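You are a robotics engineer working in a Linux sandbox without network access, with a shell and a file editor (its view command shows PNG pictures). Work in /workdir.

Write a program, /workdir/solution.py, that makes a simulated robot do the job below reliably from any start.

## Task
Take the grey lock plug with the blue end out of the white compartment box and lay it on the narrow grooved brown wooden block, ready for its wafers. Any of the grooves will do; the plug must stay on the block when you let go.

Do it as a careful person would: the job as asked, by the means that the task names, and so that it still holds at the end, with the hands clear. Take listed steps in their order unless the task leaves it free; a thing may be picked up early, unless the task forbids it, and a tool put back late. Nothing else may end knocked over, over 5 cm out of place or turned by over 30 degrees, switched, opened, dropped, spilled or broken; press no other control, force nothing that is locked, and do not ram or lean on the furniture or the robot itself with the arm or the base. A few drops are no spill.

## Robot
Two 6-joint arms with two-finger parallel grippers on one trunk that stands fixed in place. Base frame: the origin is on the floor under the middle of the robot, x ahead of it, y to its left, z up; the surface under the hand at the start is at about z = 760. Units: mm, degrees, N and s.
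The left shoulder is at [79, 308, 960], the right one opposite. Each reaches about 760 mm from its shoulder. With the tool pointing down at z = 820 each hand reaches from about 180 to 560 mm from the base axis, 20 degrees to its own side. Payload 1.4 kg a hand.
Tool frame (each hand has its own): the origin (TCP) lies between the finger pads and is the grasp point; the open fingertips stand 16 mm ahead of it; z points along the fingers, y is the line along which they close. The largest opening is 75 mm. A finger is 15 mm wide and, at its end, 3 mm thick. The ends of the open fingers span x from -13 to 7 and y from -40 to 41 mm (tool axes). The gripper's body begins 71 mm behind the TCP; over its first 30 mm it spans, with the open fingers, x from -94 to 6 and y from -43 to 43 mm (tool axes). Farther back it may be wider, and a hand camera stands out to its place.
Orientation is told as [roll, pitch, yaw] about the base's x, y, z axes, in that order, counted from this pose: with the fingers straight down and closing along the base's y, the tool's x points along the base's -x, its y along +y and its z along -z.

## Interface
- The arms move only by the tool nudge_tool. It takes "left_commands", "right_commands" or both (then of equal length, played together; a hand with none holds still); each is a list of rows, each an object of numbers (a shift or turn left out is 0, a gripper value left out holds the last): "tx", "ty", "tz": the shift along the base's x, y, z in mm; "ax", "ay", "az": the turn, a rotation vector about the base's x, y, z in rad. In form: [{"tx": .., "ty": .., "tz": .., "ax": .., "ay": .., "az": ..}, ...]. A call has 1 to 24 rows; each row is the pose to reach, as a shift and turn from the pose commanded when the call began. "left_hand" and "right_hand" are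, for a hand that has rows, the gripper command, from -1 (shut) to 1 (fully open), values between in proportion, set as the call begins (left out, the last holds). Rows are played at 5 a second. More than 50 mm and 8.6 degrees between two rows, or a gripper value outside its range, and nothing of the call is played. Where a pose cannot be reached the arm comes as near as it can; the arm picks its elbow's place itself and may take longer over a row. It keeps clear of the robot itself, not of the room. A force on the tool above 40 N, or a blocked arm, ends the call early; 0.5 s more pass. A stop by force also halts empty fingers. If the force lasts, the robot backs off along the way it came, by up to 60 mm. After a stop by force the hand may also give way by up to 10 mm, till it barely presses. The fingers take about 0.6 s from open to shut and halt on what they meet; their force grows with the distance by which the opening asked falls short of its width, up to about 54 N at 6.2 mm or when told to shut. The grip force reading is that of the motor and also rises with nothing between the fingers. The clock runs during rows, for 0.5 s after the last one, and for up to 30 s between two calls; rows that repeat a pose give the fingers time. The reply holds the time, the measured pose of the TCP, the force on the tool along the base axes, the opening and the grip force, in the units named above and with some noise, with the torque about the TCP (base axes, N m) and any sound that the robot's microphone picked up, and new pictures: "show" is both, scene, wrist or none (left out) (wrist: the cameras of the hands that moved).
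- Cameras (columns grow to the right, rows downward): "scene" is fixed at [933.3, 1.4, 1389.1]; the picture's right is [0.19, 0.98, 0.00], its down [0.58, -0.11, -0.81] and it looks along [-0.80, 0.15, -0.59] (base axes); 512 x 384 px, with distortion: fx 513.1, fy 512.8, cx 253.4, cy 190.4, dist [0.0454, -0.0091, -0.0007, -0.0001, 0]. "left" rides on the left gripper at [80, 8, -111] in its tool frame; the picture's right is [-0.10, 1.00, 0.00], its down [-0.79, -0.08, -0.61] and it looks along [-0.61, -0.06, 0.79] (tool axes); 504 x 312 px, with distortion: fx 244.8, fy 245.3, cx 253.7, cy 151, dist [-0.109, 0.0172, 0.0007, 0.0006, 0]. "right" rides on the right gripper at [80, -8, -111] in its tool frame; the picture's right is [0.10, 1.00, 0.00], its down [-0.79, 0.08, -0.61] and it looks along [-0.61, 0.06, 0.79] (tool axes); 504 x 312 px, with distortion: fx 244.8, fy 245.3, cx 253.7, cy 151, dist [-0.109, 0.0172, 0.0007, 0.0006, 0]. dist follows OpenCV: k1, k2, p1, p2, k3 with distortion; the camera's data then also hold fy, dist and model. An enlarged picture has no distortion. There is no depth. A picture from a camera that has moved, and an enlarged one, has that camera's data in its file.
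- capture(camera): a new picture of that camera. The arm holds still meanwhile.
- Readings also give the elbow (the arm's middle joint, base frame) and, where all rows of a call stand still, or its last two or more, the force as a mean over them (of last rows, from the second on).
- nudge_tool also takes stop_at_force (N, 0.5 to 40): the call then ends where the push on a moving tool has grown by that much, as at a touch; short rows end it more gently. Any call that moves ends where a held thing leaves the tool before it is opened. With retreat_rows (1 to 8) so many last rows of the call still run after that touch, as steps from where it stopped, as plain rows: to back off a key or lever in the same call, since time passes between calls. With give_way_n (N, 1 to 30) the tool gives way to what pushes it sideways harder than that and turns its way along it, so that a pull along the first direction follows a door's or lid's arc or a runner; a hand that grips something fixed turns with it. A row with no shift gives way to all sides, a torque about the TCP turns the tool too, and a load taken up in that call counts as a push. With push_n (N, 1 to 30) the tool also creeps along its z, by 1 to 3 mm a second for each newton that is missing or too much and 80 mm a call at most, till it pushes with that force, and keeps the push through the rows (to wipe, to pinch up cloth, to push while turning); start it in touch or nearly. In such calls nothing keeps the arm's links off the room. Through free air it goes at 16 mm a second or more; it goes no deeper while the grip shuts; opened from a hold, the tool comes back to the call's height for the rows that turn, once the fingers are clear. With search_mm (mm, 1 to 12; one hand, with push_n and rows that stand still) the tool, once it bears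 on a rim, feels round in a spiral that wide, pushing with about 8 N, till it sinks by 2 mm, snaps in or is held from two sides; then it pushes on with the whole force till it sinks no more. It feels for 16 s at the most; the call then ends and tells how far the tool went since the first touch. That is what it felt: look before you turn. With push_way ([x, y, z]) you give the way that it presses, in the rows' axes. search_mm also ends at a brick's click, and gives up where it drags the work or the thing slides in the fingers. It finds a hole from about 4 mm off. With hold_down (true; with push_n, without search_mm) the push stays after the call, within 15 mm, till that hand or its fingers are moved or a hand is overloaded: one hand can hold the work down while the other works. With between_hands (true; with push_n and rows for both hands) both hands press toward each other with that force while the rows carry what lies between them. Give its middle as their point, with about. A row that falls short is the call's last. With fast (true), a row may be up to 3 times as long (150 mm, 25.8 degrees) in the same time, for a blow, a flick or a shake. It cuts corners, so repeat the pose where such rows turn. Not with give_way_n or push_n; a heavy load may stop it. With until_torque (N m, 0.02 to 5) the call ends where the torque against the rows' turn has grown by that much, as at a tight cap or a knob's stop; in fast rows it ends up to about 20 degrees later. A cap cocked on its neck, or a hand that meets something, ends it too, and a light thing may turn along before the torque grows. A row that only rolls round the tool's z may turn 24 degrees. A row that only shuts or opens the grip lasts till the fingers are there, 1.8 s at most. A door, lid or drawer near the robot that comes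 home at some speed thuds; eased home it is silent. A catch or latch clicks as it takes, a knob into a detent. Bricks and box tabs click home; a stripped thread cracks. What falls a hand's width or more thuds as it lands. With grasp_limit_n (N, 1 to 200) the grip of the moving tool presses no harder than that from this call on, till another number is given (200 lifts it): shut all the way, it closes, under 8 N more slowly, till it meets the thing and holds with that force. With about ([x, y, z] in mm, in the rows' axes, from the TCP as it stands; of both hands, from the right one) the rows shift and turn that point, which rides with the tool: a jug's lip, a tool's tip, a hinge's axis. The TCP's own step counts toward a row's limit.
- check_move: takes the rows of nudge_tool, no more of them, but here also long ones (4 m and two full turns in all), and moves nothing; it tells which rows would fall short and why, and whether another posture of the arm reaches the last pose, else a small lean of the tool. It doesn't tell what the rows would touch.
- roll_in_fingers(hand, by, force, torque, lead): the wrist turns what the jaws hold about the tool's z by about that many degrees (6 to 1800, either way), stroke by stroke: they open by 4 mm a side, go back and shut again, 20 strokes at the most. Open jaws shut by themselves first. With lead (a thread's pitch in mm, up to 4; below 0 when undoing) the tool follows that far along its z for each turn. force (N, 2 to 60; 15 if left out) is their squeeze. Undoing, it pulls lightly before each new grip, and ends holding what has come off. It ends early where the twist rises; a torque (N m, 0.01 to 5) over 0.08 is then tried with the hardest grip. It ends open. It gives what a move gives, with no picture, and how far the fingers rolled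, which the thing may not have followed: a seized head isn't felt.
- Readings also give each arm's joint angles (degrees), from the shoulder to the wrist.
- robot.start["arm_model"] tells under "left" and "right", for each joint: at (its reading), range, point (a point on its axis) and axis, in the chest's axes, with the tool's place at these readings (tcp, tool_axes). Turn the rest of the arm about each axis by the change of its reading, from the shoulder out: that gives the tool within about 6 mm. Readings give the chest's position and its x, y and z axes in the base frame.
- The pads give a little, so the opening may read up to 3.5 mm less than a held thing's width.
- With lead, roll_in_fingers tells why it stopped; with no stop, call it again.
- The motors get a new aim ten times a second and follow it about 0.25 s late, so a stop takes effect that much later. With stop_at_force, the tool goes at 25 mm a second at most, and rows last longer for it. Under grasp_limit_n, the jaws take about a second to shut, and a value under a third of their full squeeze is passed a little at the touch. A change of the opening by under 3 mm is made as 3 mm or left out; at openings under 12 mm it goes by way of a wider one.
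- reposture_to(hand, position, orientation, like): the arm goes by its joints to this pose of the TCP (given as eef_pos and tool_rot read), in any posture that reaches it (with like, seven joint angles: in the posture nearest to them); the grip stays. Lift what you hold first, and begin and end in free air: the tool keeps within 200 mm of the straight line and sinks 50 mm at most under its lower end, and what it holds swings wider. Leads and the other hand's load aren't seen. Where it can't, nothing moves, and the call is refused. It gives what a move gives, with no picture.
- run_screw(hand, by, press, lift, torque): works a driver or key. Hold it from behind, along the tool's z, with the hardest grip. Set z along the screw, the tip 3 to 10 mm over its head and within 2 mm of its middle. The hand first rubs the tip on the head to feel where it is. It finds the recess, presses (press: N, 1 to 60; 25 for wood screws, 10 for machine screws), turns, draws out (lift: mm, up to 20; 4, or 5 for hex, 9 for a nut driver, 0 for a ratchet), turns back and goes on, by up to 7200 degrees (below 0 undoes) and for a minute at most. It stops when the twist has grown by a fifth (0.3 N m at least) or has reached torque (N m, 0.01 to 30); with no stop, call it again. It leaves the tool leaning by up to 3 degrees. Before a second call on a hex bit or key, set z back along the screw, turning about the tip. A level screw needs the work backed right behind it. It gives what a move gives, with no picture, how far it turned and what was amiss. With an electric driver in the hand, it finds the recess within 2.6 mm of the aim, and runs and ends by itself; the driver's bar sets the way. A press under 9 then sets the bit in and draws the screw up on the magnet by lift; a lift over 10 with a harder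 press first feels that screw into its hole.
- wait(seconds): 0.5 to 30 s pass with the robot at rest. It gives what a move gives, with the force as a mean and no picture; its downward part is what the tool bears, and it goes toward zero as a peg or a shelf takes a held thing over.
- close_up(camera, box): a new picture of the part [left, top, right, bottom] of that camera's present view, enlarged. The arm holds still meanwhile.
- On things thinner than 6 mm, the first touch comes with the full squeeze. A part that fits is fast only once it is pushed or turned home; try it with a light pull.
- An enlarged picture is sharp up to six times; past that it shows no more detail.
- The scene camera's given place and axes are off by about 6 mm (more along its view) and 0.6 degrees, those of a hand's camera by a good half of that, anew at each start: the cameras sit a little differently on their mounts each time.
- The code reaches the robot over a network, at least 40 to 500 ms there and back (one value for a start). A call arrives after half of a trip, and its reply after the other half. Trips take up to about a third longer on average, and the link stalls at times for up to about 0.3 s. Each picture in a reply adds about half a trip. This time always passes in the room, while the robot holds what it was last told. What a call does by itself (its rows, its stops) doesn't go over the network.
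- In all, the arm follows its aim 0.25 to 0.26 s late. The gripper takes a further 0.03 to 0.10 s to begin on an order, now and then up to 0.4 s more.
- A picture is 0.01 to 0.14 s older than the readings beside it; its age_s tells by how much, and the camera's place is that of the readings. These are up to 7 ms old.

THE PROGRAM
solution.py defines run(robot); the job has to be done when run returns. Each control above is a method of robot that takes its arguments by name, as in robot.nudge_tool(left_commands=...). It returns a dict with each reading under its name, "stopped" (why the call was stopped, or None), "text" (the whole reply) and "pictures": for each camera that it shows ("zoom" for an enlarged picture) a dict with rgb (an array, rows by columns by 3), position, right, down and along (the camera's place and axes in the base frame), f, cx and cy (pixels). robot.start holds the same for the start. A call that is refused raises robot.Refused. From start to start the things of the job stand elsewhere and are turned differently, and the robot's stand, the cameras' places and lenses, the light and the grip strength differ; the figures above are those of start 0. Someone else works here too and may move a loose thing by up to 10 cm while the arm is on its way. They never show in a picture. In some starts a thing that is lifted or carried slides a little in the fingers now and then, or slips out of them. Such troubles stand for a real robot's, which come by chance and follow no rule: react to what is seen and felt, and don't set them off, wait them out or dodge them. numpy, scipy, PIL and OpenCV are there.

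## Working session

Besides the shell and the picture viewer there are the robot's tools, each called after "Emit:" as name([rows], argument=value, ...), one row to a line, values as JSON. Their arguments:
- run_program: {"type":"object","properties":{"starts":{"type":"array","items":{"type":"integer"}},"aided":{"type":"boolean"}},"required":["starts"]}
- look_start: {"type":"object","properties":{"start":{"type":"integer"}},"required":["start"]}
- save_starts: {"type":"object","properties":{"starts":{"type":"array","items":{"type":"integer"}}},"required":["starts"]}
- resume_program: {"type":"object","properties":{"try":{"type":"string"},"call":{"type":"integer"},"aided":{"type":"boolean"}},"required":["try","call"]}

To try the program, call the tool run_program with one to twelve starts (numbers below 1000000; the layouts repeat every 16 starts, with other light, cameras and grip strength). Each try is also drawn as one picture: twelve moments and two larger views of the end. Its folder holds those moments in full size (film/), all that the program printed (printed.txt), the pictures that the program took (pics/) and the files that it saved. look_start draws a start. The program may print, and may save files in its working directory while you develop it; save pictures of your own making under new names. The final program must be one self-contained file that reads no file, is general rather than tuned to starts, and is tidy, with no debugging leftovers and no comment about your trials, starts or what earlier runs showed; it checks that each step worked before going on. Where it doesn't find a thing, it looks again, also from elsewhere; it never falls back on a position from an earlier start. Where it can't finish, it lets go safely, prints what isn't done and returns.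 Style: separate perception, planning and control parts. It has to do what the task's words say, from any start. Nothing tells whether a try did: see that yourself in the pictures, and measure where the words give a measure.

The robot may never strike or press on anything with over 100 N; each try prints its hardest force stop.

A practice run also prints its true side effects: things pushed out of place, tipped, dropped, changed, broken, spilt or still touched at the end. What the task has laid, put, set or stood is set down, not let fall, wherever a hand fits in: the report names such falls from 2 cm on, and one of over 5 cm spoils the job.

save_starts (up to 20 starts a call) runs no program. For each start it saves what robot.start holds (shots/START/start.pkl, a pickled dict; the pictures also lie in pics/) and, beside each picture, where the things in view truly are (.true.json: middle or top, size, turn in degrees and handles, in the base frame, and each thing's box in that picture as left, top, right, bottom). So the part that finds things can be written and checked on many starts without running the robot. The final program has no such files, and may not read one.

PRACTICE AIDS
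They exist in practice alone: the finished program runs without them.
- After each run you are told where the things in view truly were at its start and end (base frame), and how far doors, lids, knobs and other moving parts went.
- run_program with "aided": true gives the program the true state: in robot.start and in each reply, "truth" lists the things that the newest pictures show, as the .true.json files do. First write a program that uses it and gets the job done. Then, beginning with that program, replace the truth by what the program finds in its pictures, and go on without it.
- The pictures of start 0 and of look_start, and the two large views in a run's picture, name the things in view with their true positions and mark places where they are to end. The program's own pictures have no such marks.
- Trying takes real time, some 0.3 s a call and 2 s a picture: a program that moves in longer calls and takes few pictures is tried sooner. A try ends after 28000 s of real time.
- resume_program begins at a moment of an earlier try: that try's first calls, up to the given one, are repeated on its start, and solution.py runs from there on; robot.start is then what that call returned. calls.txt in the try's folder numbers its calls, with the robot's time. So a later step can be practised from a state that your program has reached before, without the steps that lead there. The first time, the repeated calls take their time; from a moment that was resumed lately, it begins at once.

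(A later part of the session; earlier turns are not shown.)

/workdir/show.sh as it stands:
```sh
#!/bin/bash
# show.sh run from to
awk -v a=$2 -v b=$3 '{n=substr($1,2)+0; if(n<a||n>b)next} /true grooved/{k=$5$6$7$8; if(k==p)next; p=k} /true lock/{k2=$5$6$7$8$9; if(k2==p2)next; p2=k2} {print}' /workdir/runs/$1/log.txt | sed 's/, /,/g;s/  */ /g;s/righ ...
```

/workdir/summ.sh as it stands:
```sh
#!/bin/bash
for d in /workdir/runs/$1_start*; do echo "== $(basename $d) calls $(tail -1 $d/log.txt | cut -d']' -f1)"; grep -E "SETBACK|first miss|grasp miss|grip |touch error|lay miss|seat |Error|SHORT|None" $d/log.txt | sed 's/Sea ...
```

Emit:
run_program(starts=[32,34,36,37,38,39,41,42,43,35])

```text
start 32: the program ran to its end; ended at 55 s after 53 calls; force stops 0; side effects: none; picture: runs/019_start32/film.png
truly, at the start (base frame, mm): lock plug middle [380.0, -23.0, 770.0], turned -135.0 degrees; grooved block middle [288.0, -125.0, 769.0], turned 31.0 degrees; key pair middle [279.0, -263.0, 785.0], turned 157.0 degrees; key ring middle [313.0, -274.0, 781.0], turned to 17.8 degrees (shut -150.0, open 150.0); second key middle [336.0, -276.0, 779.0], turned to 1.8 degrees (shut -150.0, open 150.0); second key middle [282.0, -319.0, 794.0], turned to 47.5 degrees (shut -150.0, open 150.0); second key middle [291.0, -300.0, 784.0], turned to 19.4 degrees (shut -150.0, open 150.0); key ring middle [306.0, -317.0, 788.0], turned to -6.8 degrees (shut -150.0, open 150.0); second key middle [322.0, -257.0, 769.0], turned to 24.1 degrees (shut -150.0, open 150.0); key pair middle [313.0, -292.0, 777.0], turned 67.0 degrees; key pair middle [327.0, -347.0, 794.0], turned -53.0 degrees; second key middle [354.0, -289.0, 775.0], turned to 39.9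 degrees (shut -150.0, open 150.0); key pair middle [293.0, -321.0, 789.0], turned 24.0 degrees; second key middle [314.0, -249.0, 763.0], turned to 32.5 degrees (shut -150.0, open 150.0); key ring middle [307.0, -227.0, 764.0], turned to -39.6 degrees (shut -150.0, open 150.0); key pair middle [242.0, -218.0, 779.0], turned 83.0 degrees
truly, at the end (base frame, mm): lock plug middle [289.0, -125.0, 778.0], turned 32.0 degrees; grooved block middle [288.0, -125.0, 769.0], turned 31.0 degrees; key pair middle [291.0, -197.0, 764.0], turned 131.0 degrees; second key middle [252.0, -223.0, 769.0], turned to 51.1 degrees (shut -150.0, open 150.0); key pair middle [242.0, -218.0, 779.0], turned 83.0 degrees; key ring middle [307.0, -227.0, 764.0], turned to -39.6 degrees (shut -150.0, open 150.0); key middle [262.0, -228.0, 763.0], turned -38.0 degrees; key middle [198.0, -133.0, 763.0], turned 65.0 degrees; key ring middle [231.0, -226.0, 769.0], turned to -28.9 degrees (shut -150.0, open 150.0); high-window wafer middle [290.0, -18.0, 763.0], turned 36.0 degrees; high-window wafer middle [311.0, -15.0, 762.0], turned 60.0 degrees; high-window wafer middle [300.0, -13.0, 762.0], turned 83.0 degrees; high-window wafer middle [300.0, -7.0, 765.0], turned 43.0 degrees; key pair middle [279.0, -263.0, 785.0], turned 157.0 degrees; high-window wafer middle [316.0, -8.0, 763.0], turned -136.0 degrees; key pair middle [196.0, -227.0, 769.0], turned -168.0 degrees
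truly, parts that move: key ring turns from -150 (shut) to 150 (open) degrees: 17.8 at the start, 17.8 to 17.8 on the way, 17.8 at the end; second key turns from -150 (shut) to 150 (open) degrees: 1.8 at the start, 1.8 to 1.8 on the way, 1.8 at the end; second key turns from -150 (shut) to 150 (open) degrees: 47.5 at the start, 47.5 to 47.5 on the way, 47.5 at the end; second key turns from -150 (shut) to 150 (open) degrees: 19.4 at the start, 19.4 to 19.4 on the way, 19.4 at the end; key ring turns from -150 (shut) to 150 (open) degrees: -6.8 at the start, -6.8 to -6.8 on the way, -6.8 at the end; second key turns from -150 (shut) to 150 (open) degrees: 24.1 at the start, 24.1 to 24.1 on the way, 24.1 at the end; second key turns from -150 (shut) to 150 (open) degrees: 39.9 at the start, 39.9 to 39.9 on the way, 39.9 at the end; second key turns from -150 (shut) to 150 (open) degrees: 32.5 at the start, 32.5 to 32.5 on the way, 32.5 at the end

start 34: the program ran to its end; ended at 75 s after 59 calls; force stops 0; side effects: none; picture: runs/019_start34/film.png
truly, at the start (base frame, mm): lock plug middle [415.0, 12.0, 770.0], turned -135.0 degrees; grooved block middle [356.0, -123.0, 769.0], turned 52.0 degrees; key pair middle [278.0, -183.0, 779.0], turned 83.0 degrees; second key middle [288.0, -188.0, 769.0], turned to 51.1 degrees (shut -150.0, open 150.0); key pair middle [314.0, -228.0, 785.0], turned 157.0 degrees; key ring middle [267.0, -190.0, 769.0], turned to -28.9 degrees (shut -150.0, open 150.0); key pair middle [326.0, -161.0, 764.0], turned 131.0 degrees; key ring middle [266.0, -214.0, 774.0], turned to -40.8 degrees (shut -150.0, open 150.0); key middle [297.0, -192.0, 763.0], turned -38.0 degrees; key pair middle [231.0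, -192.0, 769.0], turned -168.0 degrees; key ring middle [348.0, -238.0, 781.0], turned to 17.8 degrees (shut -150.0, open 150.0); key ring middle [342.0, -192.0, 764.0], turned to -39.6 degrees (shut -150.0, open 150.0); second key middle [357.0, -222.0, 769.0], turned to 24.1 degrees (shut -150.0, open 150.0); second key middle [327.0, -264.0, 784.0], turned to 19.4 degrees (shut -150.0, open 150.0); key middle [238.0, -201.0, 763.0], turned 166.0 degrees; second key middle [349.0, -214.0, 763.0], turned to 32.5 degrees (shut -150.0, open 150.0)
truly, at the end (base frame, mm): lock plug middle [359.0, -120.0, 778.0], turned -129.0 degrees; grooved block middle [357.0, -123.0, 769.0], turned 52.0 degrees; key pair middle [326.0, -161.0, 764.0], turned 131.0 degrees; key ring middle [342.0, -192.0, 764.0], turned to -39.6 degrees (shut -150.0, open 150.0); second key middle [288.0, -188.0, 769.0], turned to 51.1 degrees (shut -150.0, open 150.0); key pair middle [278.0, -183.0, 779.0], turned 83.0 degrees; key middle [297.0, -192.0, 763.0], turned -38.0 degrees; second key middle [349.0, -214.0, 763.0], turned to 32.5 degrees (shut -150.0, open 150.0); second key middle [357.0, -222.0, 769.0], turned to 24.1 degrees (shut -150.0, open 150.0); key pair middle [314.0, -228.0, 785.0], turned 157.0 degrees; key ring middle [348.0, -238.0, 781.0], turned to 17.8 degrees (shut -150.0, open 150.0); second key middle [372.0, -240.0, 779.0], turned to 1.8 degrees (shut -150.0, open 150.0); key ring middle [267.0, -190.0, 769.0], turned to -28.9 degrees (shut -150.0, open 150.0); key ring middle [368.0, -242.0, 769.0], turned to -35.6 degrees (shut -150.0, open 150.0); key ring middle [266.0, -214.0, 774.0], turned to -40.8 degrees (shut -150.0, open 150.0); key pair middle [231.0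, -192.0, 769.0], turned -168.0 degrees
truly, parts that move: second key turns from -150 (shut) to 150 (open) degrees: 51.1 at the start, 51.1 to 51.1 on the way, 51.1 at the end; key ring turns from -150 (shut) to 150 (open) degrees: -28.9 at the start, -28.9 to -28.9 on the way, -28.9 at the end; key ring turns from -150 (shut) to 150 (open) degrees: -40.8 at the start, -40.8 to -40.8 on the way, -40.8 at the end; key ring turns from -150 (shut) to 150 (open) degrees: 17.8 at the start, 17.8 to 17.8 on the way, 17.8 at the end; key ring turns from -150 (shut) to 150 (open) degrees: -39.6 at the start, -39.6 to -39.6 on the way, -39.6 at the end; second key turns from -150 (shut) to 150 (open) degrees: 24.1 at the start, 24.1 to 24.1 on the way, 24.1 at the end; second key turns from -150 (shut) to 150 (open) degrees: 19.4 at the start, 19.4 to 19.4 on the way, 19.4 at the end; second key turns from -150 (shut) to 150 (open) degrees: 32.5 at the start, 32.5 to 32.5 on the way, 32.5 at the end

start 36: the program ran to its end; ended at 62 s after 55 calls; force stops 0; side effects: none; picture: runs/019_start36/film.png
truly, at the start (base frame, mm): lock plug middle [415.0, 12.0, 770.0], turned -135.0 degrees; grooved block middle [275.0, -52.0, 769.0], turned 29.0 degrees; key pair middle [278.0, -183.0, 779.0], turned 83.0 degrees; second key middle [288.0, -188.0, 769.0], turned to 51.1 degrees (shut -150.0, open 150.0); key pair middle [326.0, -161.0, 764.0], turned 131.0 degrees; key ring middle [267.0, -190.0, 769.0], turned to -28.9 degrees (shut -150.0, open 150.0); high-window wafer middle [322.0, 61.0, 761.0], turned 22.0 degrees; key middle [297.0, -192.0, 763.0], turned -38.0 degrees; key pair middle [314.0, -228.0, 785.0], turned 156.0 degrees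; high-window wafer middle [346.0, 60.0, 762.0], turned 0.0 degrees; high-window wafer middle [320.0, 52.0, 761.0], turned -142.0 degrees; key ring middle [342.0, -192.0, 764.0], turned to -39.6 degrees (shut -150.0, open 150.0); high-window wafer middle [350.0, 53.0, 763.0], turned 16.0 degrees; key pair middle [231.0, -192.0, 769.0], turned -168.0 degrees; key ring middle [266.0, -214.0, 774.0], turned to -40.8 degrees (shut -150.0, open 150.0); high-window wafer middle [331.0, 47.0, 761.0], turned 180.0 degrees
truly, at the end (base frame, mm): lock plug middle [274.0, -51.0, 778.0], turned 28.0 degrees; grooved block middle [275.0, -51.0, 769.0], turned 29.0 degrees; key middle [234.0, -98.0, 763.0], turned 65.0 degrees; high-window wafer middle [325.0, 17.0, 763.0], turned 36.0 degrees; high-window wafer middle [327.0, 21.0, 762.0], turned 71.0 degrees; high-window wafer middle [317.0, 33.0, 763.0], turned -29.0 degrees; high-window wafer middle [336.0, 22.0, 762.0], turned 83.0 degrees; high-window wafer middle [328.0, 27.0, 761.0], turned -4.0 degrees; high-window wafer middle [336.0, 29.0, 765.0], turned 43.0 degrees; high-window wafer middle [322.0, 34.0, 762.0], turned 4.0 degrees; high-window wafer middle [329.0, 34.0, 763.0], turned -9.0 degrees; high-window wafer middle [346.0, 20.0, 762.0], turned 60.0 degrees; high-window wafer middle [320.0, 39.0, 763.0], turned -85.0 degrees; high-window wafer middle [312.0, 42.0, 761.0], turned -141.0 degrees; high-window wafer middle [341.0, 29.0, 762.0], turned -107.0 degrees; high-window wafer middle [331.0, 39.0, 763.0], turned 20.0 degrees
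truly, parts that move: second key turns from -150 (shut) to 150 (open) degrees: 51.1 at the start, 51.1 to 51.1 on the way, 51.1 at the end; key ring turns from -150 (shut) to 150 (open) degrees: -28.9 at the start, -28.9 to -28.9 on the way, -28.9 at the end; key ring turns from -150 (shut) to 150 (open) degrees: -39.6 at the start, -39.6 to -39.6 on the way, -39.6 at the end; key ring turns from -150 (shut) to 150 (open) degrees: -40.8 at the start, -40.8 to -40.8 on the way, -40.8 at the end; second key turns from -150 (shut) to 150 (open) degrees: 51.1 at the start, 51.1 to 51.1 on the way, 51.1 at the end; key ring turns from -150 (shut) to 150 (open) degrees: 17.8 at the start, 17.8 to 17.8 on the way, 17.8 at the end; second key turns from -150 (shut) to 150 (open) degrees: 24.1 at the start, 24.1 to 24.1 on the way, 24.1 at the end; second key turns from -150 (shut) to 150 (open) degrees: 32.5 at the start, 32.5 to 32.5 on the way, 32.5 at the end

start 37: the program ran to its end; ended at 51 s after 53 calls; force stops 0; side effects: none; picture: runs/019_start37/film.png
truly, at the start (base frame, mm): lock plug middle [415.0, 12.0, 770.0], turned -135.0 degrees; grooved block middle [267.0, -54.0, 769.0], turned 47.0 degrees; key pair middle [278.0, -183.0, 779.0], turned 83.0 degrees; second key middle [288.0, -188.0, 769.0], turned to 51.1 degrees (shut -150.0, open 150.0); key pair middle [314.0, -228.0, 785.0], turned 157.0 degrees; key pair middle [326.0, -161.0, 764.0], turned 131.0 degrees; key ring middle [267.0, -190.0, 769.0], turned to -28.9 degrees (shut -150.0, open 150.0); key middle [297.0, -192.0, 763.0], turned -38.0 degrees; key ring middle [266.0, -214.0, 774.0], turned to -40.8 degrees (shut -150.0, open 150.0); key pair middle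 [231.0, -192.0, 769.0], turned -168.0 degrees; key ring middle [342.0, -192.0, 764.0], turned to -39.6 degrees (shut -150.0, open 150.0); key ring middle [348.0, -238.0, 781.0], turned to 17.8 degrees (shut -150.0, open 150.0); key middle [234.0, -98.0, 763.0], turned 65.0 degrees; second key middle [357.0, -222.0, 769.0], turned to 24.1 degrees (shut -150.0, open 150.0); second key middle [349.0, -214.0, 763.0], turned to 32.5 degrees (shut -150.0, open 150.0); key middle [238.0, -201.0, 763.0], turned 166.0 degrees
truly, at the end (base frame, mm): lock plug middle [268.0, -51.0, 778.0], turned -134.0 degrees; grooved block middle [266.0, -53.0, 769.0], turned 47.0 degrees; key middle [234.0, -98.0, 763.0], turned 65.0 degrees; high-window wafer middle [325.0, 17.0, 763.0], turned 36.0 degrees; high-window wafer middle [327.0, 21.0, 762.0], turned 71.0 degrees; high-window wafer middle [317.0, 33.0, 763.0], turned -29.0 degrees; high-window wafer middle [336.0, 23.0, 762.0], turned 83.0 degrees; high-window wafer middle [328.0, 27.0, 761.0], turned -4.0 degrees; high-window wafer middle [322.0, 34.0, 762.0], turned 4.0 degrees; high-window wafer middle [336.0, 29.0, 765.0], turned 43.0 degrees; high-window wafer middle [329.0, 34.0, 763.0], turned -9.0 degrees; high-window wafer middle [320.0, 39.0, 763.0], turned -85.0 degrees; high-window wafer middle [312.0, 42.0, 761.0], turned -141.0 degrees; high-window wafer middle [346.0, 20.0, 762.0], turned 60.0 degrees; high-window wafer middle [331.0, 39.0, 763.0], turned 20.0 degrees; high-window wafer middle [341.0, 29.0, 762.0], turned -107.0 degrees
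truly, parts that move: second key turns from -150 (shut) to 150 (open) degrees: 51.1 at the start, 51.1 to 51.1 on the way, 51.1 at the end; key ring turns from -150 (shut) to 150 (open) degrees: -28.9 at the start, -28.9 to -28.9 on the way, -28.9 at the end; key ring turns from -150 (shut) to 150 (open) degrees: -40.8 at the start, -40.8 to -40.8 on the way, -40.8 at the end; key ring turns from -150 (shut) to 150 (open) degrees: -39.6 at the start, -39.6 to -39.6 on the way, -39.6 at the end; key ring turns from -150 (shut) to 150 (open) degrees: 17.8 at the start, 17.8 to 17.8 on the way, 17.8 at the end; second key turns from -150 (shut) to 150 (open) degrees: 24.1 at the start, 24.1 to 24.1 on the way, 24.1 at the end; second key turns from -150 (shut) to 150 (open) degrees: 32.5 at the start, 32.5 to 32.5 on the way, 32.5 at the end; second key turns from -150 (shut) to 150 (open) degrees: 51.1 at the start, 51.1 to 51.1 on the way, 51.1 at the end

start 38: the program ran to its end; ended at 64 s after 52 calls; force stops 0; side effects: none; picture: runs/019_start38/film.png
truly, at the start (base frame, mm): lock plug middle [450.0, -23.0, 770.0], turned -135.0 degrees; grooved block middle [326.0, -87.0, 769.0], turned -95.0 degrees; key middle [269.0, -133.0, 763.0], turned 65.0 degrees; key pair middle [313.0, -218.0, 779.0], turned 83.0 degrees; key ring middle [302.0, -226.0, 769.0], turned to -28.9 degrees (shut -150.0, open 150.0); key pair middle [267.0, -227.0, 769.0], turned -168.0 degrees; second key middle [323.0, -223.0, 769.0], turned to 51.1 degrees (shut -150.0, open 150.0); key middle [333.0, -228.0, 763.0], turned -38.0 degrees; key ring middle [301.0, -250.0, 774.0], turned to -40.8 degrees (shut -150.0, open 150.0); high-window wafer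 middle [358.0, 25.0, 761.0], turned 22.0 degrees; key pair middle [362.0, -197.0, 764.0], turned 131.0 degrees; key middle [273.0, -236.0, 763.0], turned 166.0 degrees; high-window wafer middle [356.0, 16.0, 761.0], turned -142.0 degrees; high-window wafer middle [347.0, 7.0, 761.0], turned -141.0 degrees; high-window wafer middle [381.0, 25.0, 762.0], turned 0.0 degrees; high-window wafer middle [356.0, 4.0, 763.0], turned -85.0 degrees
truly, at the end (base frame, mm): lock plug middle [326.0, -85.0, 778.0], turned -95.0 degrees; grooved block middle [326.0, -87.0, 769.0], turned -95.0 degrees; high-window wafer middle [361.0, -18.0, 763.0], turned 36.0 degrees; high-window wafer middle [363.0, -15.0, 762.0], turned 71.0 degrees; key middle [269.0, -133.0, 763.0], turned 65.0 degrees; high-window wafer middle [371.0, -13.0, 762.0], turned 83.0 degrees; high-window wafer middle [352.0, -2.0, 763.0], turned -29.0 degrees; high-window wafer middle [363.0, -9.0, 761.0], turned -4.0 degrees; high-window wafer middle [371.0, -7.0, 765.0], turned 43.0 degrees; high-window wafer middle [364.0, -1.0, 763.0], turned -9.0 degrees; high-window wafer middle [382.0, -15.0, 762.0], turned 60.0 degrees; high-window wafer middle [358.0, -1.0, 762.0], turned 4.0 degrees; high-window wafer middle [356.0, 4.0, 763.0], turned -85.0 degrees; high-window wafer middle [347.0, 7.0, 761.0], turned -141.0 degrees; high-window wafer middle [376.0, -6.0, 762.0], turned -107.0 degrees; high-window wafer middle [366.0, 4.0, 763.0], turned 20.0 degrees
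truly, parts that move: key ring turns from -150 (shut) to 150 (open) degrees: -28.9 at the start, -28.9 to -28.9 on the way, -28.9 at the end; second key turns from -150 (shut) to 150 (open) degrees: 51.1 at the start, 51.1 to 51.1 on the way, 51.1 at the end; key ring turns from -150 (shut) to 150 (open) degrees: -40.8 at the start, -40.8 to -40.8 on the way, -40.8 at the end; second key turns from -150 (shut) to 150 (open) degrees: 51.1 at the start, 51.1 to 51.1 on the way, 51.1 at the end; second key turns from -150 (shut) to 150 (open) degrees: 9 at the start, 9 to 9 on the way, 9 at the end; key ring turns from -150 (shut) to 150 (open) degrees: -39.6 at the start, -39.6 to -39.6 on the way, -39.6 at the end

start 39: the program ran to its end; ended at 55 s after 53 calls; force stops 0; side effects: none; picture: runs/019_start39/film.png
truly, at the start (base frame, mm): lock plug middle [415.0, 12.0, 770.0], turned -135.0 degrees; grooved block middle [313.0, -42.0, 769.0], turned -125.0 degrees; key pair middle [278.0, -183.0, 779.0], turned 83.0 degrees; second key middle [288.0, -188.0, 769.0], turned to 51.1 degrees (shut -150.0, open 150.0); key ring middle [267.0, -190.0, 769.0], turned to -28.9 degrees (shut -150.0, open 150.0); key pair middle [314.0, -228.0, 785.0], turned 156.0 degrees; key pair middle [326.0, -161.0, 764.0], turned 131.0 degrees; key middle [297.0, -192.0, 763.0], turned -38.0 degrees; key ring middle [266.0, -214.0, 774.0], turned to -40.8 degrees (shut -150.0, open 150.0); key pair middle [231.0, -192.0, 769.0], turned -168.0 degrees; key ring middle [342.0, -192.0, 764.0], turned to -39.6 degrees (shut -150.0, open 150.0); key ring middle [348.0, -239.0, 781.0], turned to 17.8 degrees (shut -150.0, open 150.0); key middle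 [234.0, -98.0, 763.0], turned 65.0 degrees; key middle [238.0, -201.0, 763.0], turned 166.0 degrees; second key middle [357.0, -222.0, 769.0], turned to 24.1 degrees (shut -150.0, open 150.0); second key middle [349.0, -214.0, 763.0], turned to 32.5 degrees (shut -150.0, open 150.0)
truly, at the end (base frame, mm): lock plug middle [312.0, -41.0, 778.0], turned -125.0 degrees; grooved block middle [310.0, -44.0, 769.0], turned -123.0 degrees; high-window wafer middle [325.0, 17.0, 763.0], turned 36.0 degrees; high-window wafer middle [327.0, 21.0, 762.0], turned 71.0 degrees; high-window wafer middle [336.0, 22.0, 762.0], turned 83.0 degrees; high-window wafer middle [336.0, 29.0, 765.0], turned 43.0 degrees; high-window wafer middle [346.0, 20.0, 762.0], turned 60.0 degrees; high-window wafer middle [328.0, 27.0, 761.0], turned -4.0 degrees; high-window wafer middle [317.0, 33.0, 763.0], turned -29.0 degrees; high-window wafer middle [329.0, 34.0, 763.0], turned -9.0 degrees; high-window wafer middle [341.0, 29.0, 762.0], turned -107.0 degrees; high-window wafer middle [322.0, 34.0, 762.0], turned 4.0 degrees; high-window wafer middle [352.0, 27.0, 763.0], turned -136.0 degrees; high-window wafer middle [347.0, 30.0, 763.0], turned -161.0 degrees; high-window wafer middle [320.0, 39.0, 763.0], turned -85.0 degrees; high-window wafer middle [331.0, 39.0, 763.0], turned 20.0 degrees
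truly, parts that move: second key turns from -150 (shut) to 150 (open) degrees: 51.1 at the start, 51.1 to 51.1 on the way, 51.1 at the end; key ring turns from -150 (shut) to 150 (open) degrees: -28.9 at the start, -28.9 to -28.9 on the way, -28.9 at the end; key ring turns from -150 (shut) to 150 (open) degrees: -40.8 at the start, -40.8 to -40.8 on the way, -40.8 at the end; key ring turns from -150 (shut) to 150 (open) degrees: -39.6 at the start, -39.6 to -39.6 on the way, -39.6 at the end; key ring turns from -150 (shut) to 150 (open) degrees: 17.8 at the start, 17.8 to 17.8 on the way, 17.8 at the end; second key turns from -150 (shut) to 150 (open) degrees: 24.1 at the start, 24.1 to 24.1 on the way, 24.1 at the end; second key turns from -150 (shut) to 150 (open) degrees: 32.5 at the start, 32.5 to 32.5 on the way, 32.5 at the end

start 41: the program ran to its end; ended at 52 s after 53 calls; force stops 0; side effects: none; picture: runs/019_start41/film.png
truly, at the start (base frame, mm): lock plug middle [415.0, 12.0, 770.0], turned -135.0 degrees; grooved block middle [310.0, -53.0, 769.0], turned -51.0 degrees; key pair middle [278.0, -183.0, 779.0], turned 83.0 degrees; second key middle [288.0, -188.0, 769.0], turned to 51.1 degrees (shut -150.0, open 150.0); key ring middle [267.0, -190.0, 769.0], turned to -28.9 degrees (shut -150.0, open 150.0); key pair middle [314.0, -228.0, 785.0], turned 157.0 degrees; key ring middle [266.0, -214.0, 774.0], turned to -40.8 degrees (shut -150.0, open 150.0); key middle [297.0, -192.0, 763.0], turned -38.0 degrees; key pair middle [326.0, -161.0, 764.0], turned 131.0 degrees; key pair middle [231.0, -192.0, 769.0], turned -168.0 degrees; key ring middle [342.0, -192.0, 764.0], turned to -39.6 degrees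 (shut -150.0, open 150.0); key ring middle [348.0, -238.0, 781.0], turned to 17.8 degrees (shut -150.0, open 150.0); key middle [238.0, -201.0, 763.0], turned 166.0 degrees; key middle [234.0, -98.0, 763.0], turned 65.0 degrees; high-window wafer middle [322.0, 61.0, 761.0], turned 22.0 degrees; second key middle [249.0, -231.0, 771.0], turned to 9.0 degrees (shut -150.0, open 150.0)
truly, at the end (base frame, mm): lock plug middle [311.0, -52.0, 778.0], turned -52.0 degrees; grooved block middle [311.0, -52.0, 769.0], turned -52.0 degrees; high-window wafer middle [325.0, 17.0, 763.0], turned 36.0 degrees; high-window wafer middle [336.0, 23.0, 762.0], turned 83.0 degrees; high-window wafer middle [346.0, 20.0, 762.0], turned 60.0 degrees; high-window wafer middle [336.0, 29.0, 765.0], turned 43.0 degrees; high-window wafer middle [328.0, 27.0, 761.0], turned -4.0 degrees; high-window wafer middle [317.0, 33.0, 763.0], turned -29.0 degrees; high-window wafer middle [329.0, 34.0, 763.0], turned -9.0 degrees; high-window wafer middle [341.0, 29.0, 762.0], turned -107.0 degrees; high-window wafer middle [322.0, 34.0, 762.0], turned 4.0 degrees; high-window wafer middle [352.0, 27.0, 763.0], turned -136.0 degrees; high-window wafer middle [347.0, 30.0, 763.0], turned -161.0 degrees; high-window wafer middle [320.0, 39.0, 763.0], turned -85.0 degrees; high-window wafer middle [331.0, 39.0, 763.0], turned 20.0 degrees; high-window wafer middle [345.0, 37.0, 764.0], turned 103.0 degrees
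truly, parts that move: second key turns from -150 (shut) to 150 (open) degrees: 51.1 at the start, 51.1 to 51.1 on the way, 51.1 at the end; key ring turns from -150 (shut) to 150 (open) degrees: -28.9 at the start, -28.9 to -28.9 on the way, -28.9 at the end; key ring turns from -150 (shut) to 150 (open) degrees: -40.8 at the start, -40.8 to -40.8 on the way, -40.8 at the end; key ring turns from -150 (shut) to 150 (open) degrees: -39.6 at the start, -39.6 to -39.6 on the way, -39.6 at the end; key ring turns from -150 (shut) to 150 (open) degrees: 17.8 at the start, 17.8 to 17.8 on the way, 17.8 at the end; second key turns from -150 (shut) to 150 (open) degrees: 9 at the start, 9 to 9 on the way, 9 at the end; second key turns from -150 (shut) to 150 (open) degrees: 24.1 at the start, 24.1 to 24.1 on the way, 24.1 at the end

start 42: the program ran to its end; ended at 105 s after 106 calls; force stops 0; side effects: none; picture: runs/019_start42/film.png
truly, at the start (base frame, mm): lock plug middle [450.0, 48.0, 770.0], turned -135.0 degrees; grooved block middle [383.0, -53.0, 769.0], turned 176.0 degrees; key pair middle [313.0, -147.0, 779.0], turned 83.0 degrees; second key middle [323.0, -153.0, 769.0], turned to 51.1 degrees (shut -150.0, open 150.0); key ring middle [302.0, -155.0, 769.0], turned to -28.9 degrees (shut -150.0, open 150.0); key pair middle [266.0, -156.0, 769.0], turned -168.0 degrees; key ring middle [301.0, -179.0, 774.0], turned to -40.8 degrees (shut -150.0, open 150.0); key middle [333.0, -157.0, 763.0], turned -38.0 degrees; key pair middle [349.0, -192.0, 785.0], turned 156.0 degrees; key middle [269.0, -63.0, 763.0], turned 65.0 degrees; key pair middle [361.0, -126.0, 764.0], turned 131.0 degrees; key middle [273.0,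 -165.0, 763.0], turned 166.0 degrees; second key middle [285.0, -196.0, 771.0], turned to 9.0 degrees (shut -150.0, open 150.0); key ring middle [378.0, -157.0, 764.0], turned to -39.6 degrees (shut -150.0, open 150.0); key ring middle [384.0, -203.0, 781.0], turned to 17.8 degrees (shut -150.0, open 150.0); key middle [318.0, -216.0, 767.0], turned -108.0 degrees
truly, at the end (base frame, mm): lock plug middle [387.0, -22.0, 778.0], turned -6.0 degrees; grooved block middle [385.0, -52.0, 769.0], turned 175.0 degrees; high-window wafer middle [382.0, 56.0, 762.0], turned 60.0 degrees; high-window wafer middle [361.0, 52.0, 763.0], turned 36.0 degrees; high-window wafer middle [371.0, 58.0, 762.0], turned 83.0 degrees; high-window wafer middle [363.0, 56.0, 762.0], turned 71.0 degrees; high-window wafer middle [371.0, 64.0, 765.0], turned 43.0 degrees; high-window wafer middle [387.0, 63.0, 763.0], turned -136.0 degrees; high-window wafer middle [382.0, 65.0, 763.0], turned -161.0 degrees; high-window wafer middle [376.0, 65.0, 762.0], turned -107.0 degrees; high-window wafer middle [363.0, 62.0, 761.0], turned -4.0 degrees; high-window wafer middle [364.0, 69.0, 763.0], turned -9.0 degrees; high-window wafer middle [380.0, 72.0, 764.0], turned 103.0 degrees; key pair middle [361.0, -126.0, 764.0], turned 131.0 degrees; high-window wafer middle [352.0, 69.0, 763.0], turned -29.0 degrees; high-window wafer middle [358.0, 69.0, 762.0], turned 4.0 degrees
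truly, parts that move: second key turns from -150 (shut) to 150 (open) degrees: 51.1 at the start, 51.1 to 51.1 on the way, 51.1 at the end; key ring turns from -150 (shut) to 150 (open) degrees: -28.9 at the start, -28.9 to -28.9 on the way, -28.9 at the end; key ring turns from -150 (shut) to 150 (open) degrees: -40.8 at the start, -40.8 to -40.8 on the way, -40.8 at the end; second key turns from -150 (shut) to 150 (open) degrees: 9 at the start, 9 to 9 on the way, 9 at the end; key ring turns from -150 (shut) to 150 (open) degrees: -39.6 at the start, -39.6 to -39.6 on the way, -39.6 at the end; key ring turns from -150 (shut) to 150 (open) degrees: 17.8 at the start, 17.8 to 17.8 on the way, 17.8 at the end; second key turns from -150 (shut) to 150 (open) degrees: 32.5 at the start, 32.5 to 32.5 on the way, 32.5 at the end; second key turns from -150 (shut) to 150 (open) degrees: 24.1 at the start, 24.1 to 24.1 on the way, 24.1 at the end

start 43: the program ran to its end; ended at 43 s after 49 calls; force stops 0; side effects: none; picture: runs/019_start43/film.png
truly, at the start (base frame, mm): lock plug middle [380.0, -23.0, 770.0], turned -135.0 degrees; grooved block middle [338.0, -190.0, 769.0], turned 59.0 degrees; key pair middle [279.0, -263.0, 785.0], turned 156.0 degrees; key ring middle [313.0, -274.0, 781.0], turned to 17.8 degrees (shut -150.0, open 150.0); second key middle [336.0, -276.0, 779.0], turned to 1.8 degrees (shut -150.0, open 150.0); second key middle [322.0, -257.0, 769.0], turned to 24.1 degrees (shut -150.0, open 150.0); second key middle [291.0, -300.0, 784.0], turned to 19.4 degrees (shut -150.0, open 150.0); key ring middle [307.0, -227.0, 764.0], turned to -39.6 degrees (shut -150.0, open 150.0); key pair middle [291.0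, -197.0, 764.0], turned 131.0 degrees; second key middle [282.0, -319.0, 794.0], turned to 47.5 degrees (shut -150.0, open 150.0); second key middle [314.0, -249.0, 763.0], turned to 32.5 degrees (shut -150.0, open 150.0); key ring middle [306.0, -318.0, 788.0], turned to -6.8 degrees (shut -150.0, open 150.0); second key middle [354.0, -289.0, 775.0], turned to 39.9 degrees (shut -150.0, open 150.0); key pair middle [313.0, -292.0, 777.0], turned 67.0 degrees; key pair middle [242.0, -218.0, 779.0], turned 83.0 degrees; second key middle [252.0, -223.0, 769.0], turned to 51.1 degrees (shut -150.0, open 150.0)
truly, at the end (base frame, mm): lock plug middle [338.0, -189.0, 778.0], turned -121.0 degrees; grooved block middle [338.0, -189.0, 769.0], turned 59.0 degrees; key pair middle [291.0, -197.0, 764.0], turned 131.0 degrees; key ring middle [307.0, -227.0, 764.0], turned to -39.6 degrees (shut -150.0, open 150.0); second key middle [322.0, -257.0, 769.0], turned to 24.1 degrees (shut -150.0, open 150.0); key ring middle [313.0, -274.0, 781.0], turned to 17.8 degrees (shut -150.0, open 150.0); key pair middle [279.0, -263.0, 785.0], turned 156.0 degrees; second key middle [336.0, -276.0, 779.0], turned to 1.8 degrees (shut -150.0, open 150.0); second key middle [314.0, -249.0, 763.0], turned to 32.5 degrees (shut -150.0, open 150.0); key ring middle [333.0, -278.0, 769.0], turned to -35.6 degrees (shut -150.0, open 150.0); second key middle [252.0, -223.0, 769.0], turned to 51.1 degrees (shut -150.0, open 150.0); second key middle [354.0, -289.0, 775.0], turned to 39.9 degrees (shut -150.0, open 150.0); key pair middle [242.0, -218.0, 779.0], turned 83.0 degrees; key middle [262.0, -228.0, 763.0], turned -38.0 degrees; second key middle [291.0, -300.0, 784.0], turned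 to 19.4 degrees (shut -150.0, open 150.0); second key middle [369.0, -281.0, 763.0], turned to -2.8 degrees (shut -150.0, open 150.0)
truly, parts that move: key ring turns from -150 (shut) to 150 (open) degrees: 17.8 at the start, 17.8 to 17.8 on the way, 17.8 at the end; second key turns from -150 (shut) to 150 (open) degrees: 1.8 at the start, 1.8 to 1.8 on the way, 1.8 at the end; second key turns from -150 (shut) to 150 (open) degrees: 24.1 at the start, 24.1 to 24.1 on the way, 24.1 at the end; second key turns from -150 (shut) to 150 (open) degrees: 19.4 at the start, 19.4 to 19.4 on the way, 19.4 at the end; key ring turns from -150 (shut) to 150 (open) degrees: -39.6 at the start, -39.6 to -39.6 on the way, -39.6 at the end; second key turns from -150 (shut) to 150 (open) degrees: 47.5 at the start, 47.5 to 47.5 on the way, 47.5 at the end; second key turns from -150 (shut) to 150 (open) degrees: 32.5 at the start, 32.5 to 32.5 on the way, 32.5 at the end; key ring turns from -150 (shut) to 150 (open) degrees: -6.8 at the start, -6.8 to -6.8 on the way, -6.8 at the end

start 35: the program ran to its end; ended at 59 s after 55 calls; force stops 0; side effects: none; picture: runs/019_start35/film.png
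truly, at the start (base frame, mm): lock plug middle [415.0, 12.0, 770.0], turned -135.0 degrees; grooved block middle [326.0, -76.0, 769.0], turned 26.0 degrees; key pair middle [278.0, -183.0, 779.0], turned 83.0 degrees; second key middle [288.0, -188.0, 769.0], turned to 51.1 degrees (shut -150.0, open 150.0); key pair middle [314.0, -228.0, 785.0], turned 157.0 degrees; key ring middle [267.0, -190.0, 769.0], turned to -28.9 degrees (shut -150.0, open 150.0); key ring middle [266.0, -214.0, 774.0], turned to -40.8 degrees (shut -150.0, open 150.0); key middle [297.0, -192.0, 763.0], turned -38.0 degrees; key pair middle [326.0, -161.0, 764.0], turned 131.0 degrees; key pair middle [231.0, -192.0, 769.0], turned -168.0 degrees; key ring middle [348.0, -238.0, 781.0], turned to 17.8 degrees (shut -150.0, open 150.0); key ring middle [342.0, -192.0, 764.0], turned to -39.6 degrees (shut -150.0, open 150.0); key middle [238.0, -201.0, 763.0], turned 166.0 degrees; second key middle [327.0, -264.0, 784.0], turned to 19.4 degrees (shut -150.0, open 150.0); second key middle [249.0, -231.0, 771.0], turned to 9.0 degrees (shut -150.0, open 150.0); second key middle [357.0, -222.0, 769.0], turned to 24.1 degrees (shut -150.0, open 150.0)
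truly, at the end (base frame, mm): lock plug middle [325.0, -77.0, 778.0], turned 26.0 degrees; grooved block middle [327.0, -76.0, 769.0], turned 26.0 degrees; key pair middle [326.0, -161.0, 764.0], turned 131.0 degrees; high-window wafer middle [325.0, 17.0, 763.0], turned 36.0 degrees; high-window wafer middle [346.0, 20.0, 762.0], turned 60.0 degrees; high-window wafer middle [336.0, 23.0, 762.0], turned 83.0 degrees; key middle [234.0, -98.0, 763.0], turned 65.0 degrees; high-window wafer middle [336.0, 29.0, 765.0], turned 43.0 degrees; second key middle [288.0, -188.0, 769.0], turned to 51.1 degrees (shut -150.0, open 150.0); high-window wafer middle [352.0, 27.0, 763.0], turned -136.0 degrees; key pair middle [278.0, -183.0, 779.0], turned 83.0 degrees; key middle [297.0, -192.0, 763.0], turned -38.0 degrees; high-window wafer middle [317.0, 33.0, 763.0], turned -29.0 degrees; high-window wafer middle [345.0, 37.0, 764.0], turned 103.0 degrees; high-window wafer middle [331.0, 39.0, 763.0], turned 20.0 degrees; high-window wafer middle [320.0, 39.0, 763.0], turned -85.0 degrees
truly, parts that move: second key turns from -150 (shut) to 150 (open) degrees: 51.1 at the start, 51.1 to 51.1 on the way, 51.1 at the end; key ring turns from -150 (shut) to 150 (open) degrees: -28.9 at the start, -28.9 to -28.9 on the way, -28.9 at the end; key ring turns from -150 (shut) to 150 (open) degrees: -40.8 at the start, -40.8 to -40.8 on the way, -40.8 at the end; key ring turns from -150 (shut) to 150 (open) degrees: 17.8 at the start, 17.8 to 17.8 on the way, 17.8 at the end; key ring turns from -150 (shut) to 150 (open) degrees: -39.6 at the start, -39.6 to -39.6 on the way, -39.6 at the end; second key turns from -150 (shut) to 150 (open) degrees: 19.4 at the start, 19.4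 to 19.4 on the way, 19.4 at the end; second key turns from -150 (shut) to 150 (open) degrees: 9 at the start, 9 to 9 on the way, 9 at the end; second key turns from -150 (shut) to 150 (open) degrees: 24.1 at the start, 24.1 to 24.1 on the way, 24.1 at the end
```

```bash
cd /workdir && ./summ.sh 019 520 | sed 's/grip  Grip(side=-90, lean=12.0, 0)|//'; ./show.sh 019_start42 31 92 | grep -v "held_plug\|chk"
```

```text
== 019_start32 calls [53
[8] [23] first miss [0.2, 0.5, -3.1]|[26] touch error -1.21|[26] grasp miss [0.0, 0.9, -0.6]|[31] seat  0.0, True, 0, 0)|[42] lay miss [0.6, -1.1, -8.4]|[47] lay miss down [-0.7, 1.5, -0.0]|

== 019_start34 calls [59
[7] [22] first miss [0.3, -0.4, -1.4]|[24] touch error -0.38|[24] grasp miss [0.4, -0.9, -0.5]|[29] seat  0.0, False, 0, 0)|[38] lay miss [-0.8, 0.4, -7.6]|[43] lay miss down [-1.2, -3.0, 0.1]|[48] lay miss [-0.4, -0.9, -7.6]|[53] lay miss down [-1.4, -2.4, 0.3]|

== 019_start35 calls [55
[8] [22] first miss [0.8, -1.3, -6.9]|[26] touch error -0.69|[26] grasp miss [0.3, 1.5, -0.7]|[31] seat  0.0, True, 0, 0)|[43] lay miss [0.2, -0.5, -7.7]|[49] lay miss down [-0.6, -0.8, 0.1]|

== 019_start36 calls [55
[8] [23] first miss [-0.5, -1.6, -3.1]|[26] touch error -0.24|[26] grasp miss [0.1, -1.9, -0.7]|[31] seat  0.0, True, 0, 0)|[43] lay miss [0.2, -0.2, -9.2]|[49] lay miss down [-1.8, -0.7, 0.3]|

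== 019_start37 calls [53
[8] [22] first miss [-0.5, -4.2, -13.8]|[26] touch error -0.86|[26] grasp miss [0.9, 0.3, -0.7]|[31] seat  0.0, False, 0, 0)|[42] lay miss [0.5, -0.7, -7.8]|[47] lay miss down [-0.7, -2.3, 0.2]|

== 019_start38 calls [52
[8] [23] first miss [0.2, 1.3, -2.8]|[25] touch error 1.12|[25] grasp miss [0.3, 0.9, -0.3]|[30] seat  0.0, False, 0, 0)|[40] lay miss [-0.2, -0.3, -7.7]|[46] lay miss down [-1.5, -0.4, 1.7]|

== 019_start39 calls [53
[8] [23] first miss [-0.9, 0.6, -3.6]|[26] touch error -0.33|[26] grasp miss [-1.1, -0.3, -0.5]|[31] seat  0.0, False, 0, 0)|[42] lay miss [0.5, 0.8, -8.5]|[47] lay miss down [-0.8, -2.8, 0.1]|

== 019_start41 calls [53
[8] [25] first miss [-0.3, 0.8, -1.9]|[27] touch error 0.09|[27] grasp miss [-0.5, -0.6, -0.7]|[32] seat  0.0, False, 0, 0)|[42] lay miss [0.3, -0.0, -8.2]|[47] lay miss down [-0.2, 0.9, -1.2]|

== 019_start42 calls [106
[8] [22] first miss [1.1, -1.8, -3.7]|[25] touch error 0.87|[25] grasp miss [1.5, -0.7, -0.6]|[30] seat  0.0, False, 0, 0)|[44] lay miss [0.6, -0.1, -9.4]|[51] lay miss down [-0.5, -0.4, -2.8]|[58] lay miss [0.8, -0.2, -6.5]|[64] lay miss down [0.2, -0.7, -3.1]|[70] lay miss [0.5, 0.6, -9.8]|[77] lay miss down [-0.1, -0.2, -2.9]|[78] SETBACK the plug doesn't get into the groove|[82] seat  -30.0, False, 0, 0)|[92] lay miss [-0.7, 0.6, -6.7]|[100] lay miss down [-1.9, 1.1, 0.2]|

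== 019_start43 calls [49
[7] [21] first miss [-0.5, -0.1, -3.0]|[23] touch error 0.91|[23] grasp miss [-0.0, 0.1, -0.4]|[28] seat  0.0, False, 0, 0)|[38] lay miss [-0.9, 0.3, -8.8]|[43] lay miss down [-0.7, 1.4, 0.1]|

[31] mv r n=24 d=[-58.7,-109.3,-3.3] -> [391.1,-55.4,844.0] [3.3,-11.0,81.1] F[-3.4,-1.9,-1.1] o=32.4 g=49.8 
[32] mv r n=2 d=[-0.9,-4.0,-3.5] -> [389.8,-59.1,841.7] [1.9,-11.7,85.6] F[4.6,3.4,-1.3] o=32.4 g=49.6 
[33] held [-3.6,0.1,14.1] [-168.0,0.0,90.0]
[34] block fit 0.70 0.95 [382.2,-61.2,779.8] [3.4,-1.7,175.5]
[35] mv r n=1 d=[-8.1,-6.8,0.0] -> [385.6,-65.3,840.8] [1.5,-9.3,85.6] F[5.9,2.0,-0.4] o=32.4 g=50.1 
[36] block fit 0.69 0.82 [381.3,-60.2,780.0] [3.4,-0.5,175.8]
[37] mv r n=1 d=[-5.3,0.6,0.0] -> [378.0,-65.3,840.9] [1.0,-8.5,85.8] F[5.9,2.5,-1.2] o=32.4 g=49.9 
[38] block fit 0.69 0.82 [381.0,-60.1,779.4] [3.1,-0.8,175.9]
[40] mv r n=3 d=[2.4,0.2,-26.1] -> [381.9,-62.4,825.2] [-0.6,-10.0,85.8] F[0.5,0.4,3.1] o=32.4 g=50.4 
[41] held [-4.3,0.0,14.7] [-168.0,0.0,90.0]
[42] block fit 0.71 0.70 [381.4,-60.1,778.3] [3.4,-1.1,175.7]
[43] mv r n=5 d=[-1.2,-3.4,-25.1] -> [381.7,-66.9,798.7] [1.2,-8.4,85.3] F[0.5,1.2,1.1] o=32.4 g=50.4 
[44] mv r n=7 d=[-1.8,0.4,1.4] -> [379.8,-67.1,801.5] [1.1,-8.4,85.4] F[0.8,0.1,2.8] o=32.4 g=50.0 
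[44] lay miss [0.6,-0.1,-9.4]
[45] mv r n=3 d=[0.0,0.0,-7.0] -> [379.9,-66.5,795.8] [1.1,-8.6,85.4] F[-0.4,-1.6,2.5] o=32.4 g=50.0 
[46] mv r n=3 d=[0.0,0.0,-7.0] -> [381.1,-65.5,794.5] [0.9,-8.9,85.4] F[-0.4,-1.0,3.9] o=32.4 g=49.9 
[47] mv r n=3 d=[0.0,0.0,-7.0] -> [381.1,-65.1,794.0] [0.9,-8.9,85.4] F[-2.9,-1.9,7.2] o=32.4 g=49.5 
[48] mv r n=3 d=[0.0,0.0,-7.0] -> [381.6,-64.7,793.0] [0.8,-9.0,85.3] F[-4.5,-3.3,12.3] o=32.4 g=50.4 
[49] mv r n=1 d=[0.0,0.0,19.5] -> [381.7,-64.7,794.2] [0.8,-9.0,85.4] F[-1.8,-1.7,2.8] o=32.4 g=50.0 
[50] held [-4.3,0.0,14.5] [-168.0,0.0,90.0]
[51] block fit 0.70 0.74 [382.9,-59.4,777.7] [2.2,-1.2,175.4]
[51] lay miss down [-0.5,-0.4,-2.8]
[52] mv r n=3 d=[5.5,4.4,32.0] -> [380.9,-65.4,811.7] [1.0,-8.9,85.3] F[-0.8,0.0,-1.6] o=32.4 g=49.9 
[53] mv r n=2 d=[0.0,0.0,4.1] -> [380.1,-66.3,814.4] [1.1,-8.7,85.3] F[-0.5,0.8,-3.0] o=32.4 g=49.8 
[54] held [-4.3,0.0,14.4] [-168.0,0.0,90.0]
[55] block fit 0.67 0.70 [382.6,-59.6,778.9] [1.9,-0.5,175.6]
[56] mv r n=6 d=[1.6,0.7,-14.1] -> [387.5,-60.9,813.2] [-0.7,-11.1,85.5] F[-0.6,0.1,2.9] o=32.2 g=50.2 
[57] mv r n=6 d=[-6.5,-5.4,-13.1] -> [380.7,-66.1,802.2] [0.3,-10.2,85.3] F[2.5,2.1,1.1] o=32.2 g=50.1 
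[58] mv r n=7 d=[0.3,-0.2,-2.1] -> [380.7,-67.1,798.6] [0.4,-10.1,85.6] F[0.2,0.5,1.7] o=32.2 g=49.7 
[58] lay miss [0.8,-0.2,-6.5]
[59] mv r n=3 d=[0.0,0.0,-7.0] -> [381.1,-66.9,794.9] [0.4,-10.2,85.6] F[0.6,2.2,4.3] o=32.2 g=49.9 
[60] mv r n=3 d=[0.0,0.0,-7.0] -> [381.5,-65.8,793.9] [0.2,-10.4,85.7] F[-1.4,0.4,4.5] o=32.2 g=50.0 
[61] mv r n=3 d=[0.0,0.0,-7.0] -> [381.8,-65.5,793.2] [0.2,-10.5,85.7] F[-1.0,0.2,9.3] o=32.2 g=50.0 
[62] mv r n=1 d=[0.0,0.0,15.6] -> [381.5,-65.0,794.5] [0.1,-10.5,85.8] F[2.1,3.3,2.1] o=32.2 g=50.4 
[63] held [-4.3,0.0,14.3] [-168.0,0.0,90.0]
[64] block fit 0.68 0.74 [383.1,-58.9,777.5] [2.0,-1.2,175.3]
[64] lay miss down [0.2,-0.7,-3.1]
[65] mv r n=3 d=[5.5,4.4,32.0] -> [381.5,-65.0,814.2] [0.2,-10.4,85.8] F[0.6,0.0,-2.5] o=32.2 g=49.3 
[66] held [-4.6,0.0,14.6] [-168.0,0.0,90.0]
[67] block fit 0.64 0.76 [382.9,-58.9,778.2] [1.8,-0.5,175.6]
[68] mv r n=5 d=[0.3,-0.0,-14.5] -> [386.2,-61.5,810.8] [-1.0,-11.4,86.0] F[-2.3,-1.1,1.7] o=32.2 g=49.4 
[69] mv r n=6 d=[-5.0,-4.4,-11.2] -> [379.7,-67.5,799.3] [0.6,-10.2,85.6] F[-0.2,0.3,1.8] o=32.2 g=49.4 
[70] mv r n=7 d=[1.5,1.6,0.3] -> [381.7,-66.4,801.4] [0.5,-10.3,85.6] F[0.4,0.2,0.7] o=32.2 g=50.5 
[70] lay miss [0.5,0.6,-9.8]
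[71] mv r n=3 d=[0.0,0.0,-7.0] -> [381.4,-66.0,794.5] [0.5,-10.3,85.6] F[-3.4,-3.1,2.7] o=32.2 g=49.7 
[72] mv r n=3 d=[0.0,0.0,-7.0] -> [381.7,-65.4,793.9] [0.4,-10.5,85.6] F[-1.8,-0.7,5.2] o=32.2 g=50.3 
[73] mv r n=3 d=[0.0,0.0,-7.0] -> [382.2,-65.4,793.4] [0.4,-10.5,85.6] F[-2.4,-1.3,9.4] o=32.2 g=50.1 
[74] mv r n=3 d=[0.0,0.0,-7.0] -> [382.6,-64.9,792.9] [0.4,-10.5,85.6] F[-4.5,-3.9,11.6] o=32.2 g=49.8 
[75] mv r n=1 d=[0.0,0.0,19.5] -> [383.0,-65.2,793.7] [0.3,-10.5,85.5] F[-2.5,-0.9,3.0] o=32.2 g=50.3 
[76] held [-4.3,0.0,14.3] [-168.0,0.0,90.0]
[77] block fit 0.68 0.74 [384.5,-59.4,777.5] [2.0,-1.1,175.3]
[77] lay miss down [-0.1,-0.2,-2.9]
[78] mv r n=3 d=[5.5,4.4,32.0] -> [384.1,-64.5,812.7] [0.5,-10.5,85.5] F[2.3,2.5,-3.3] o=32.2 g=50.2 
[78] SETBACK the plug doesn't get into the groove
[79] mv r n=4 d=[0.0,0.0,27.8] -> [384.0,-64.5,838.5] [0.5,-10.5,85.5] F[0.1,0.1,-1.9] o=32.2 g=50.2 
[80] block fit 0.69 0.82 [383.3,-60.4,779.1] [3.1,-1.1,175.7]
[81] held [-4.4,0.0,14.4] [-168.0,0.0,90.0]
[82] seat Seat(groove=-30.0,flipped=False,pitch=0,roll=0)
[83] mv r n=2 d=[0.6,28.2,2.1] -> [388.5,-35.7,849.8] [0.3,-10.0,85.7] F[-7.4,-6.7,-0.6] o=32.2 g=49.7 
[84] held [-4.5,0.0,14.6] [-168.0,0.0,90.0]
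[85] block fit 0.73 0.79 [382.1,-59.7,781.2] [3.7,0.0,175.6]
[86] mv r n=1 d=[-5.7,0.0,0.0] -> [384.3,-34.4,851.8] [0.0,-8.6,85.7] F[-1.7,-1.7,-0.1] o=32.2 g=49.7 
[87] block fit 0.75 0.79 [382.1,-59.9,781.1] [3.7,-1.1,175.7]
[89] mv r n=4 d=[-1.0,-1.0,-36.6] -> [383.3,-34.1,817.9] [0.8,-8.1,85.2] F[-4.1,-2.5,1.9] o=32.2 g=49.9 
[90] held [-4.8,0.0,14.9] [-168.0,0.0,90.0]
[91] block fit 0.75 0.79 [382.3,-58.2,779.4] [3.3,-1.3,175.7]
[92] mv r n=5 d=[0.5,-0.4,-18.3] -> [383.7,-34.6,798.2] [0.8,-8.1,85.1] F[0.4,-0.3,2.2] o=32.2 g=50.1 
[92] lay miss [-0.7,0.6,-6.7]
```

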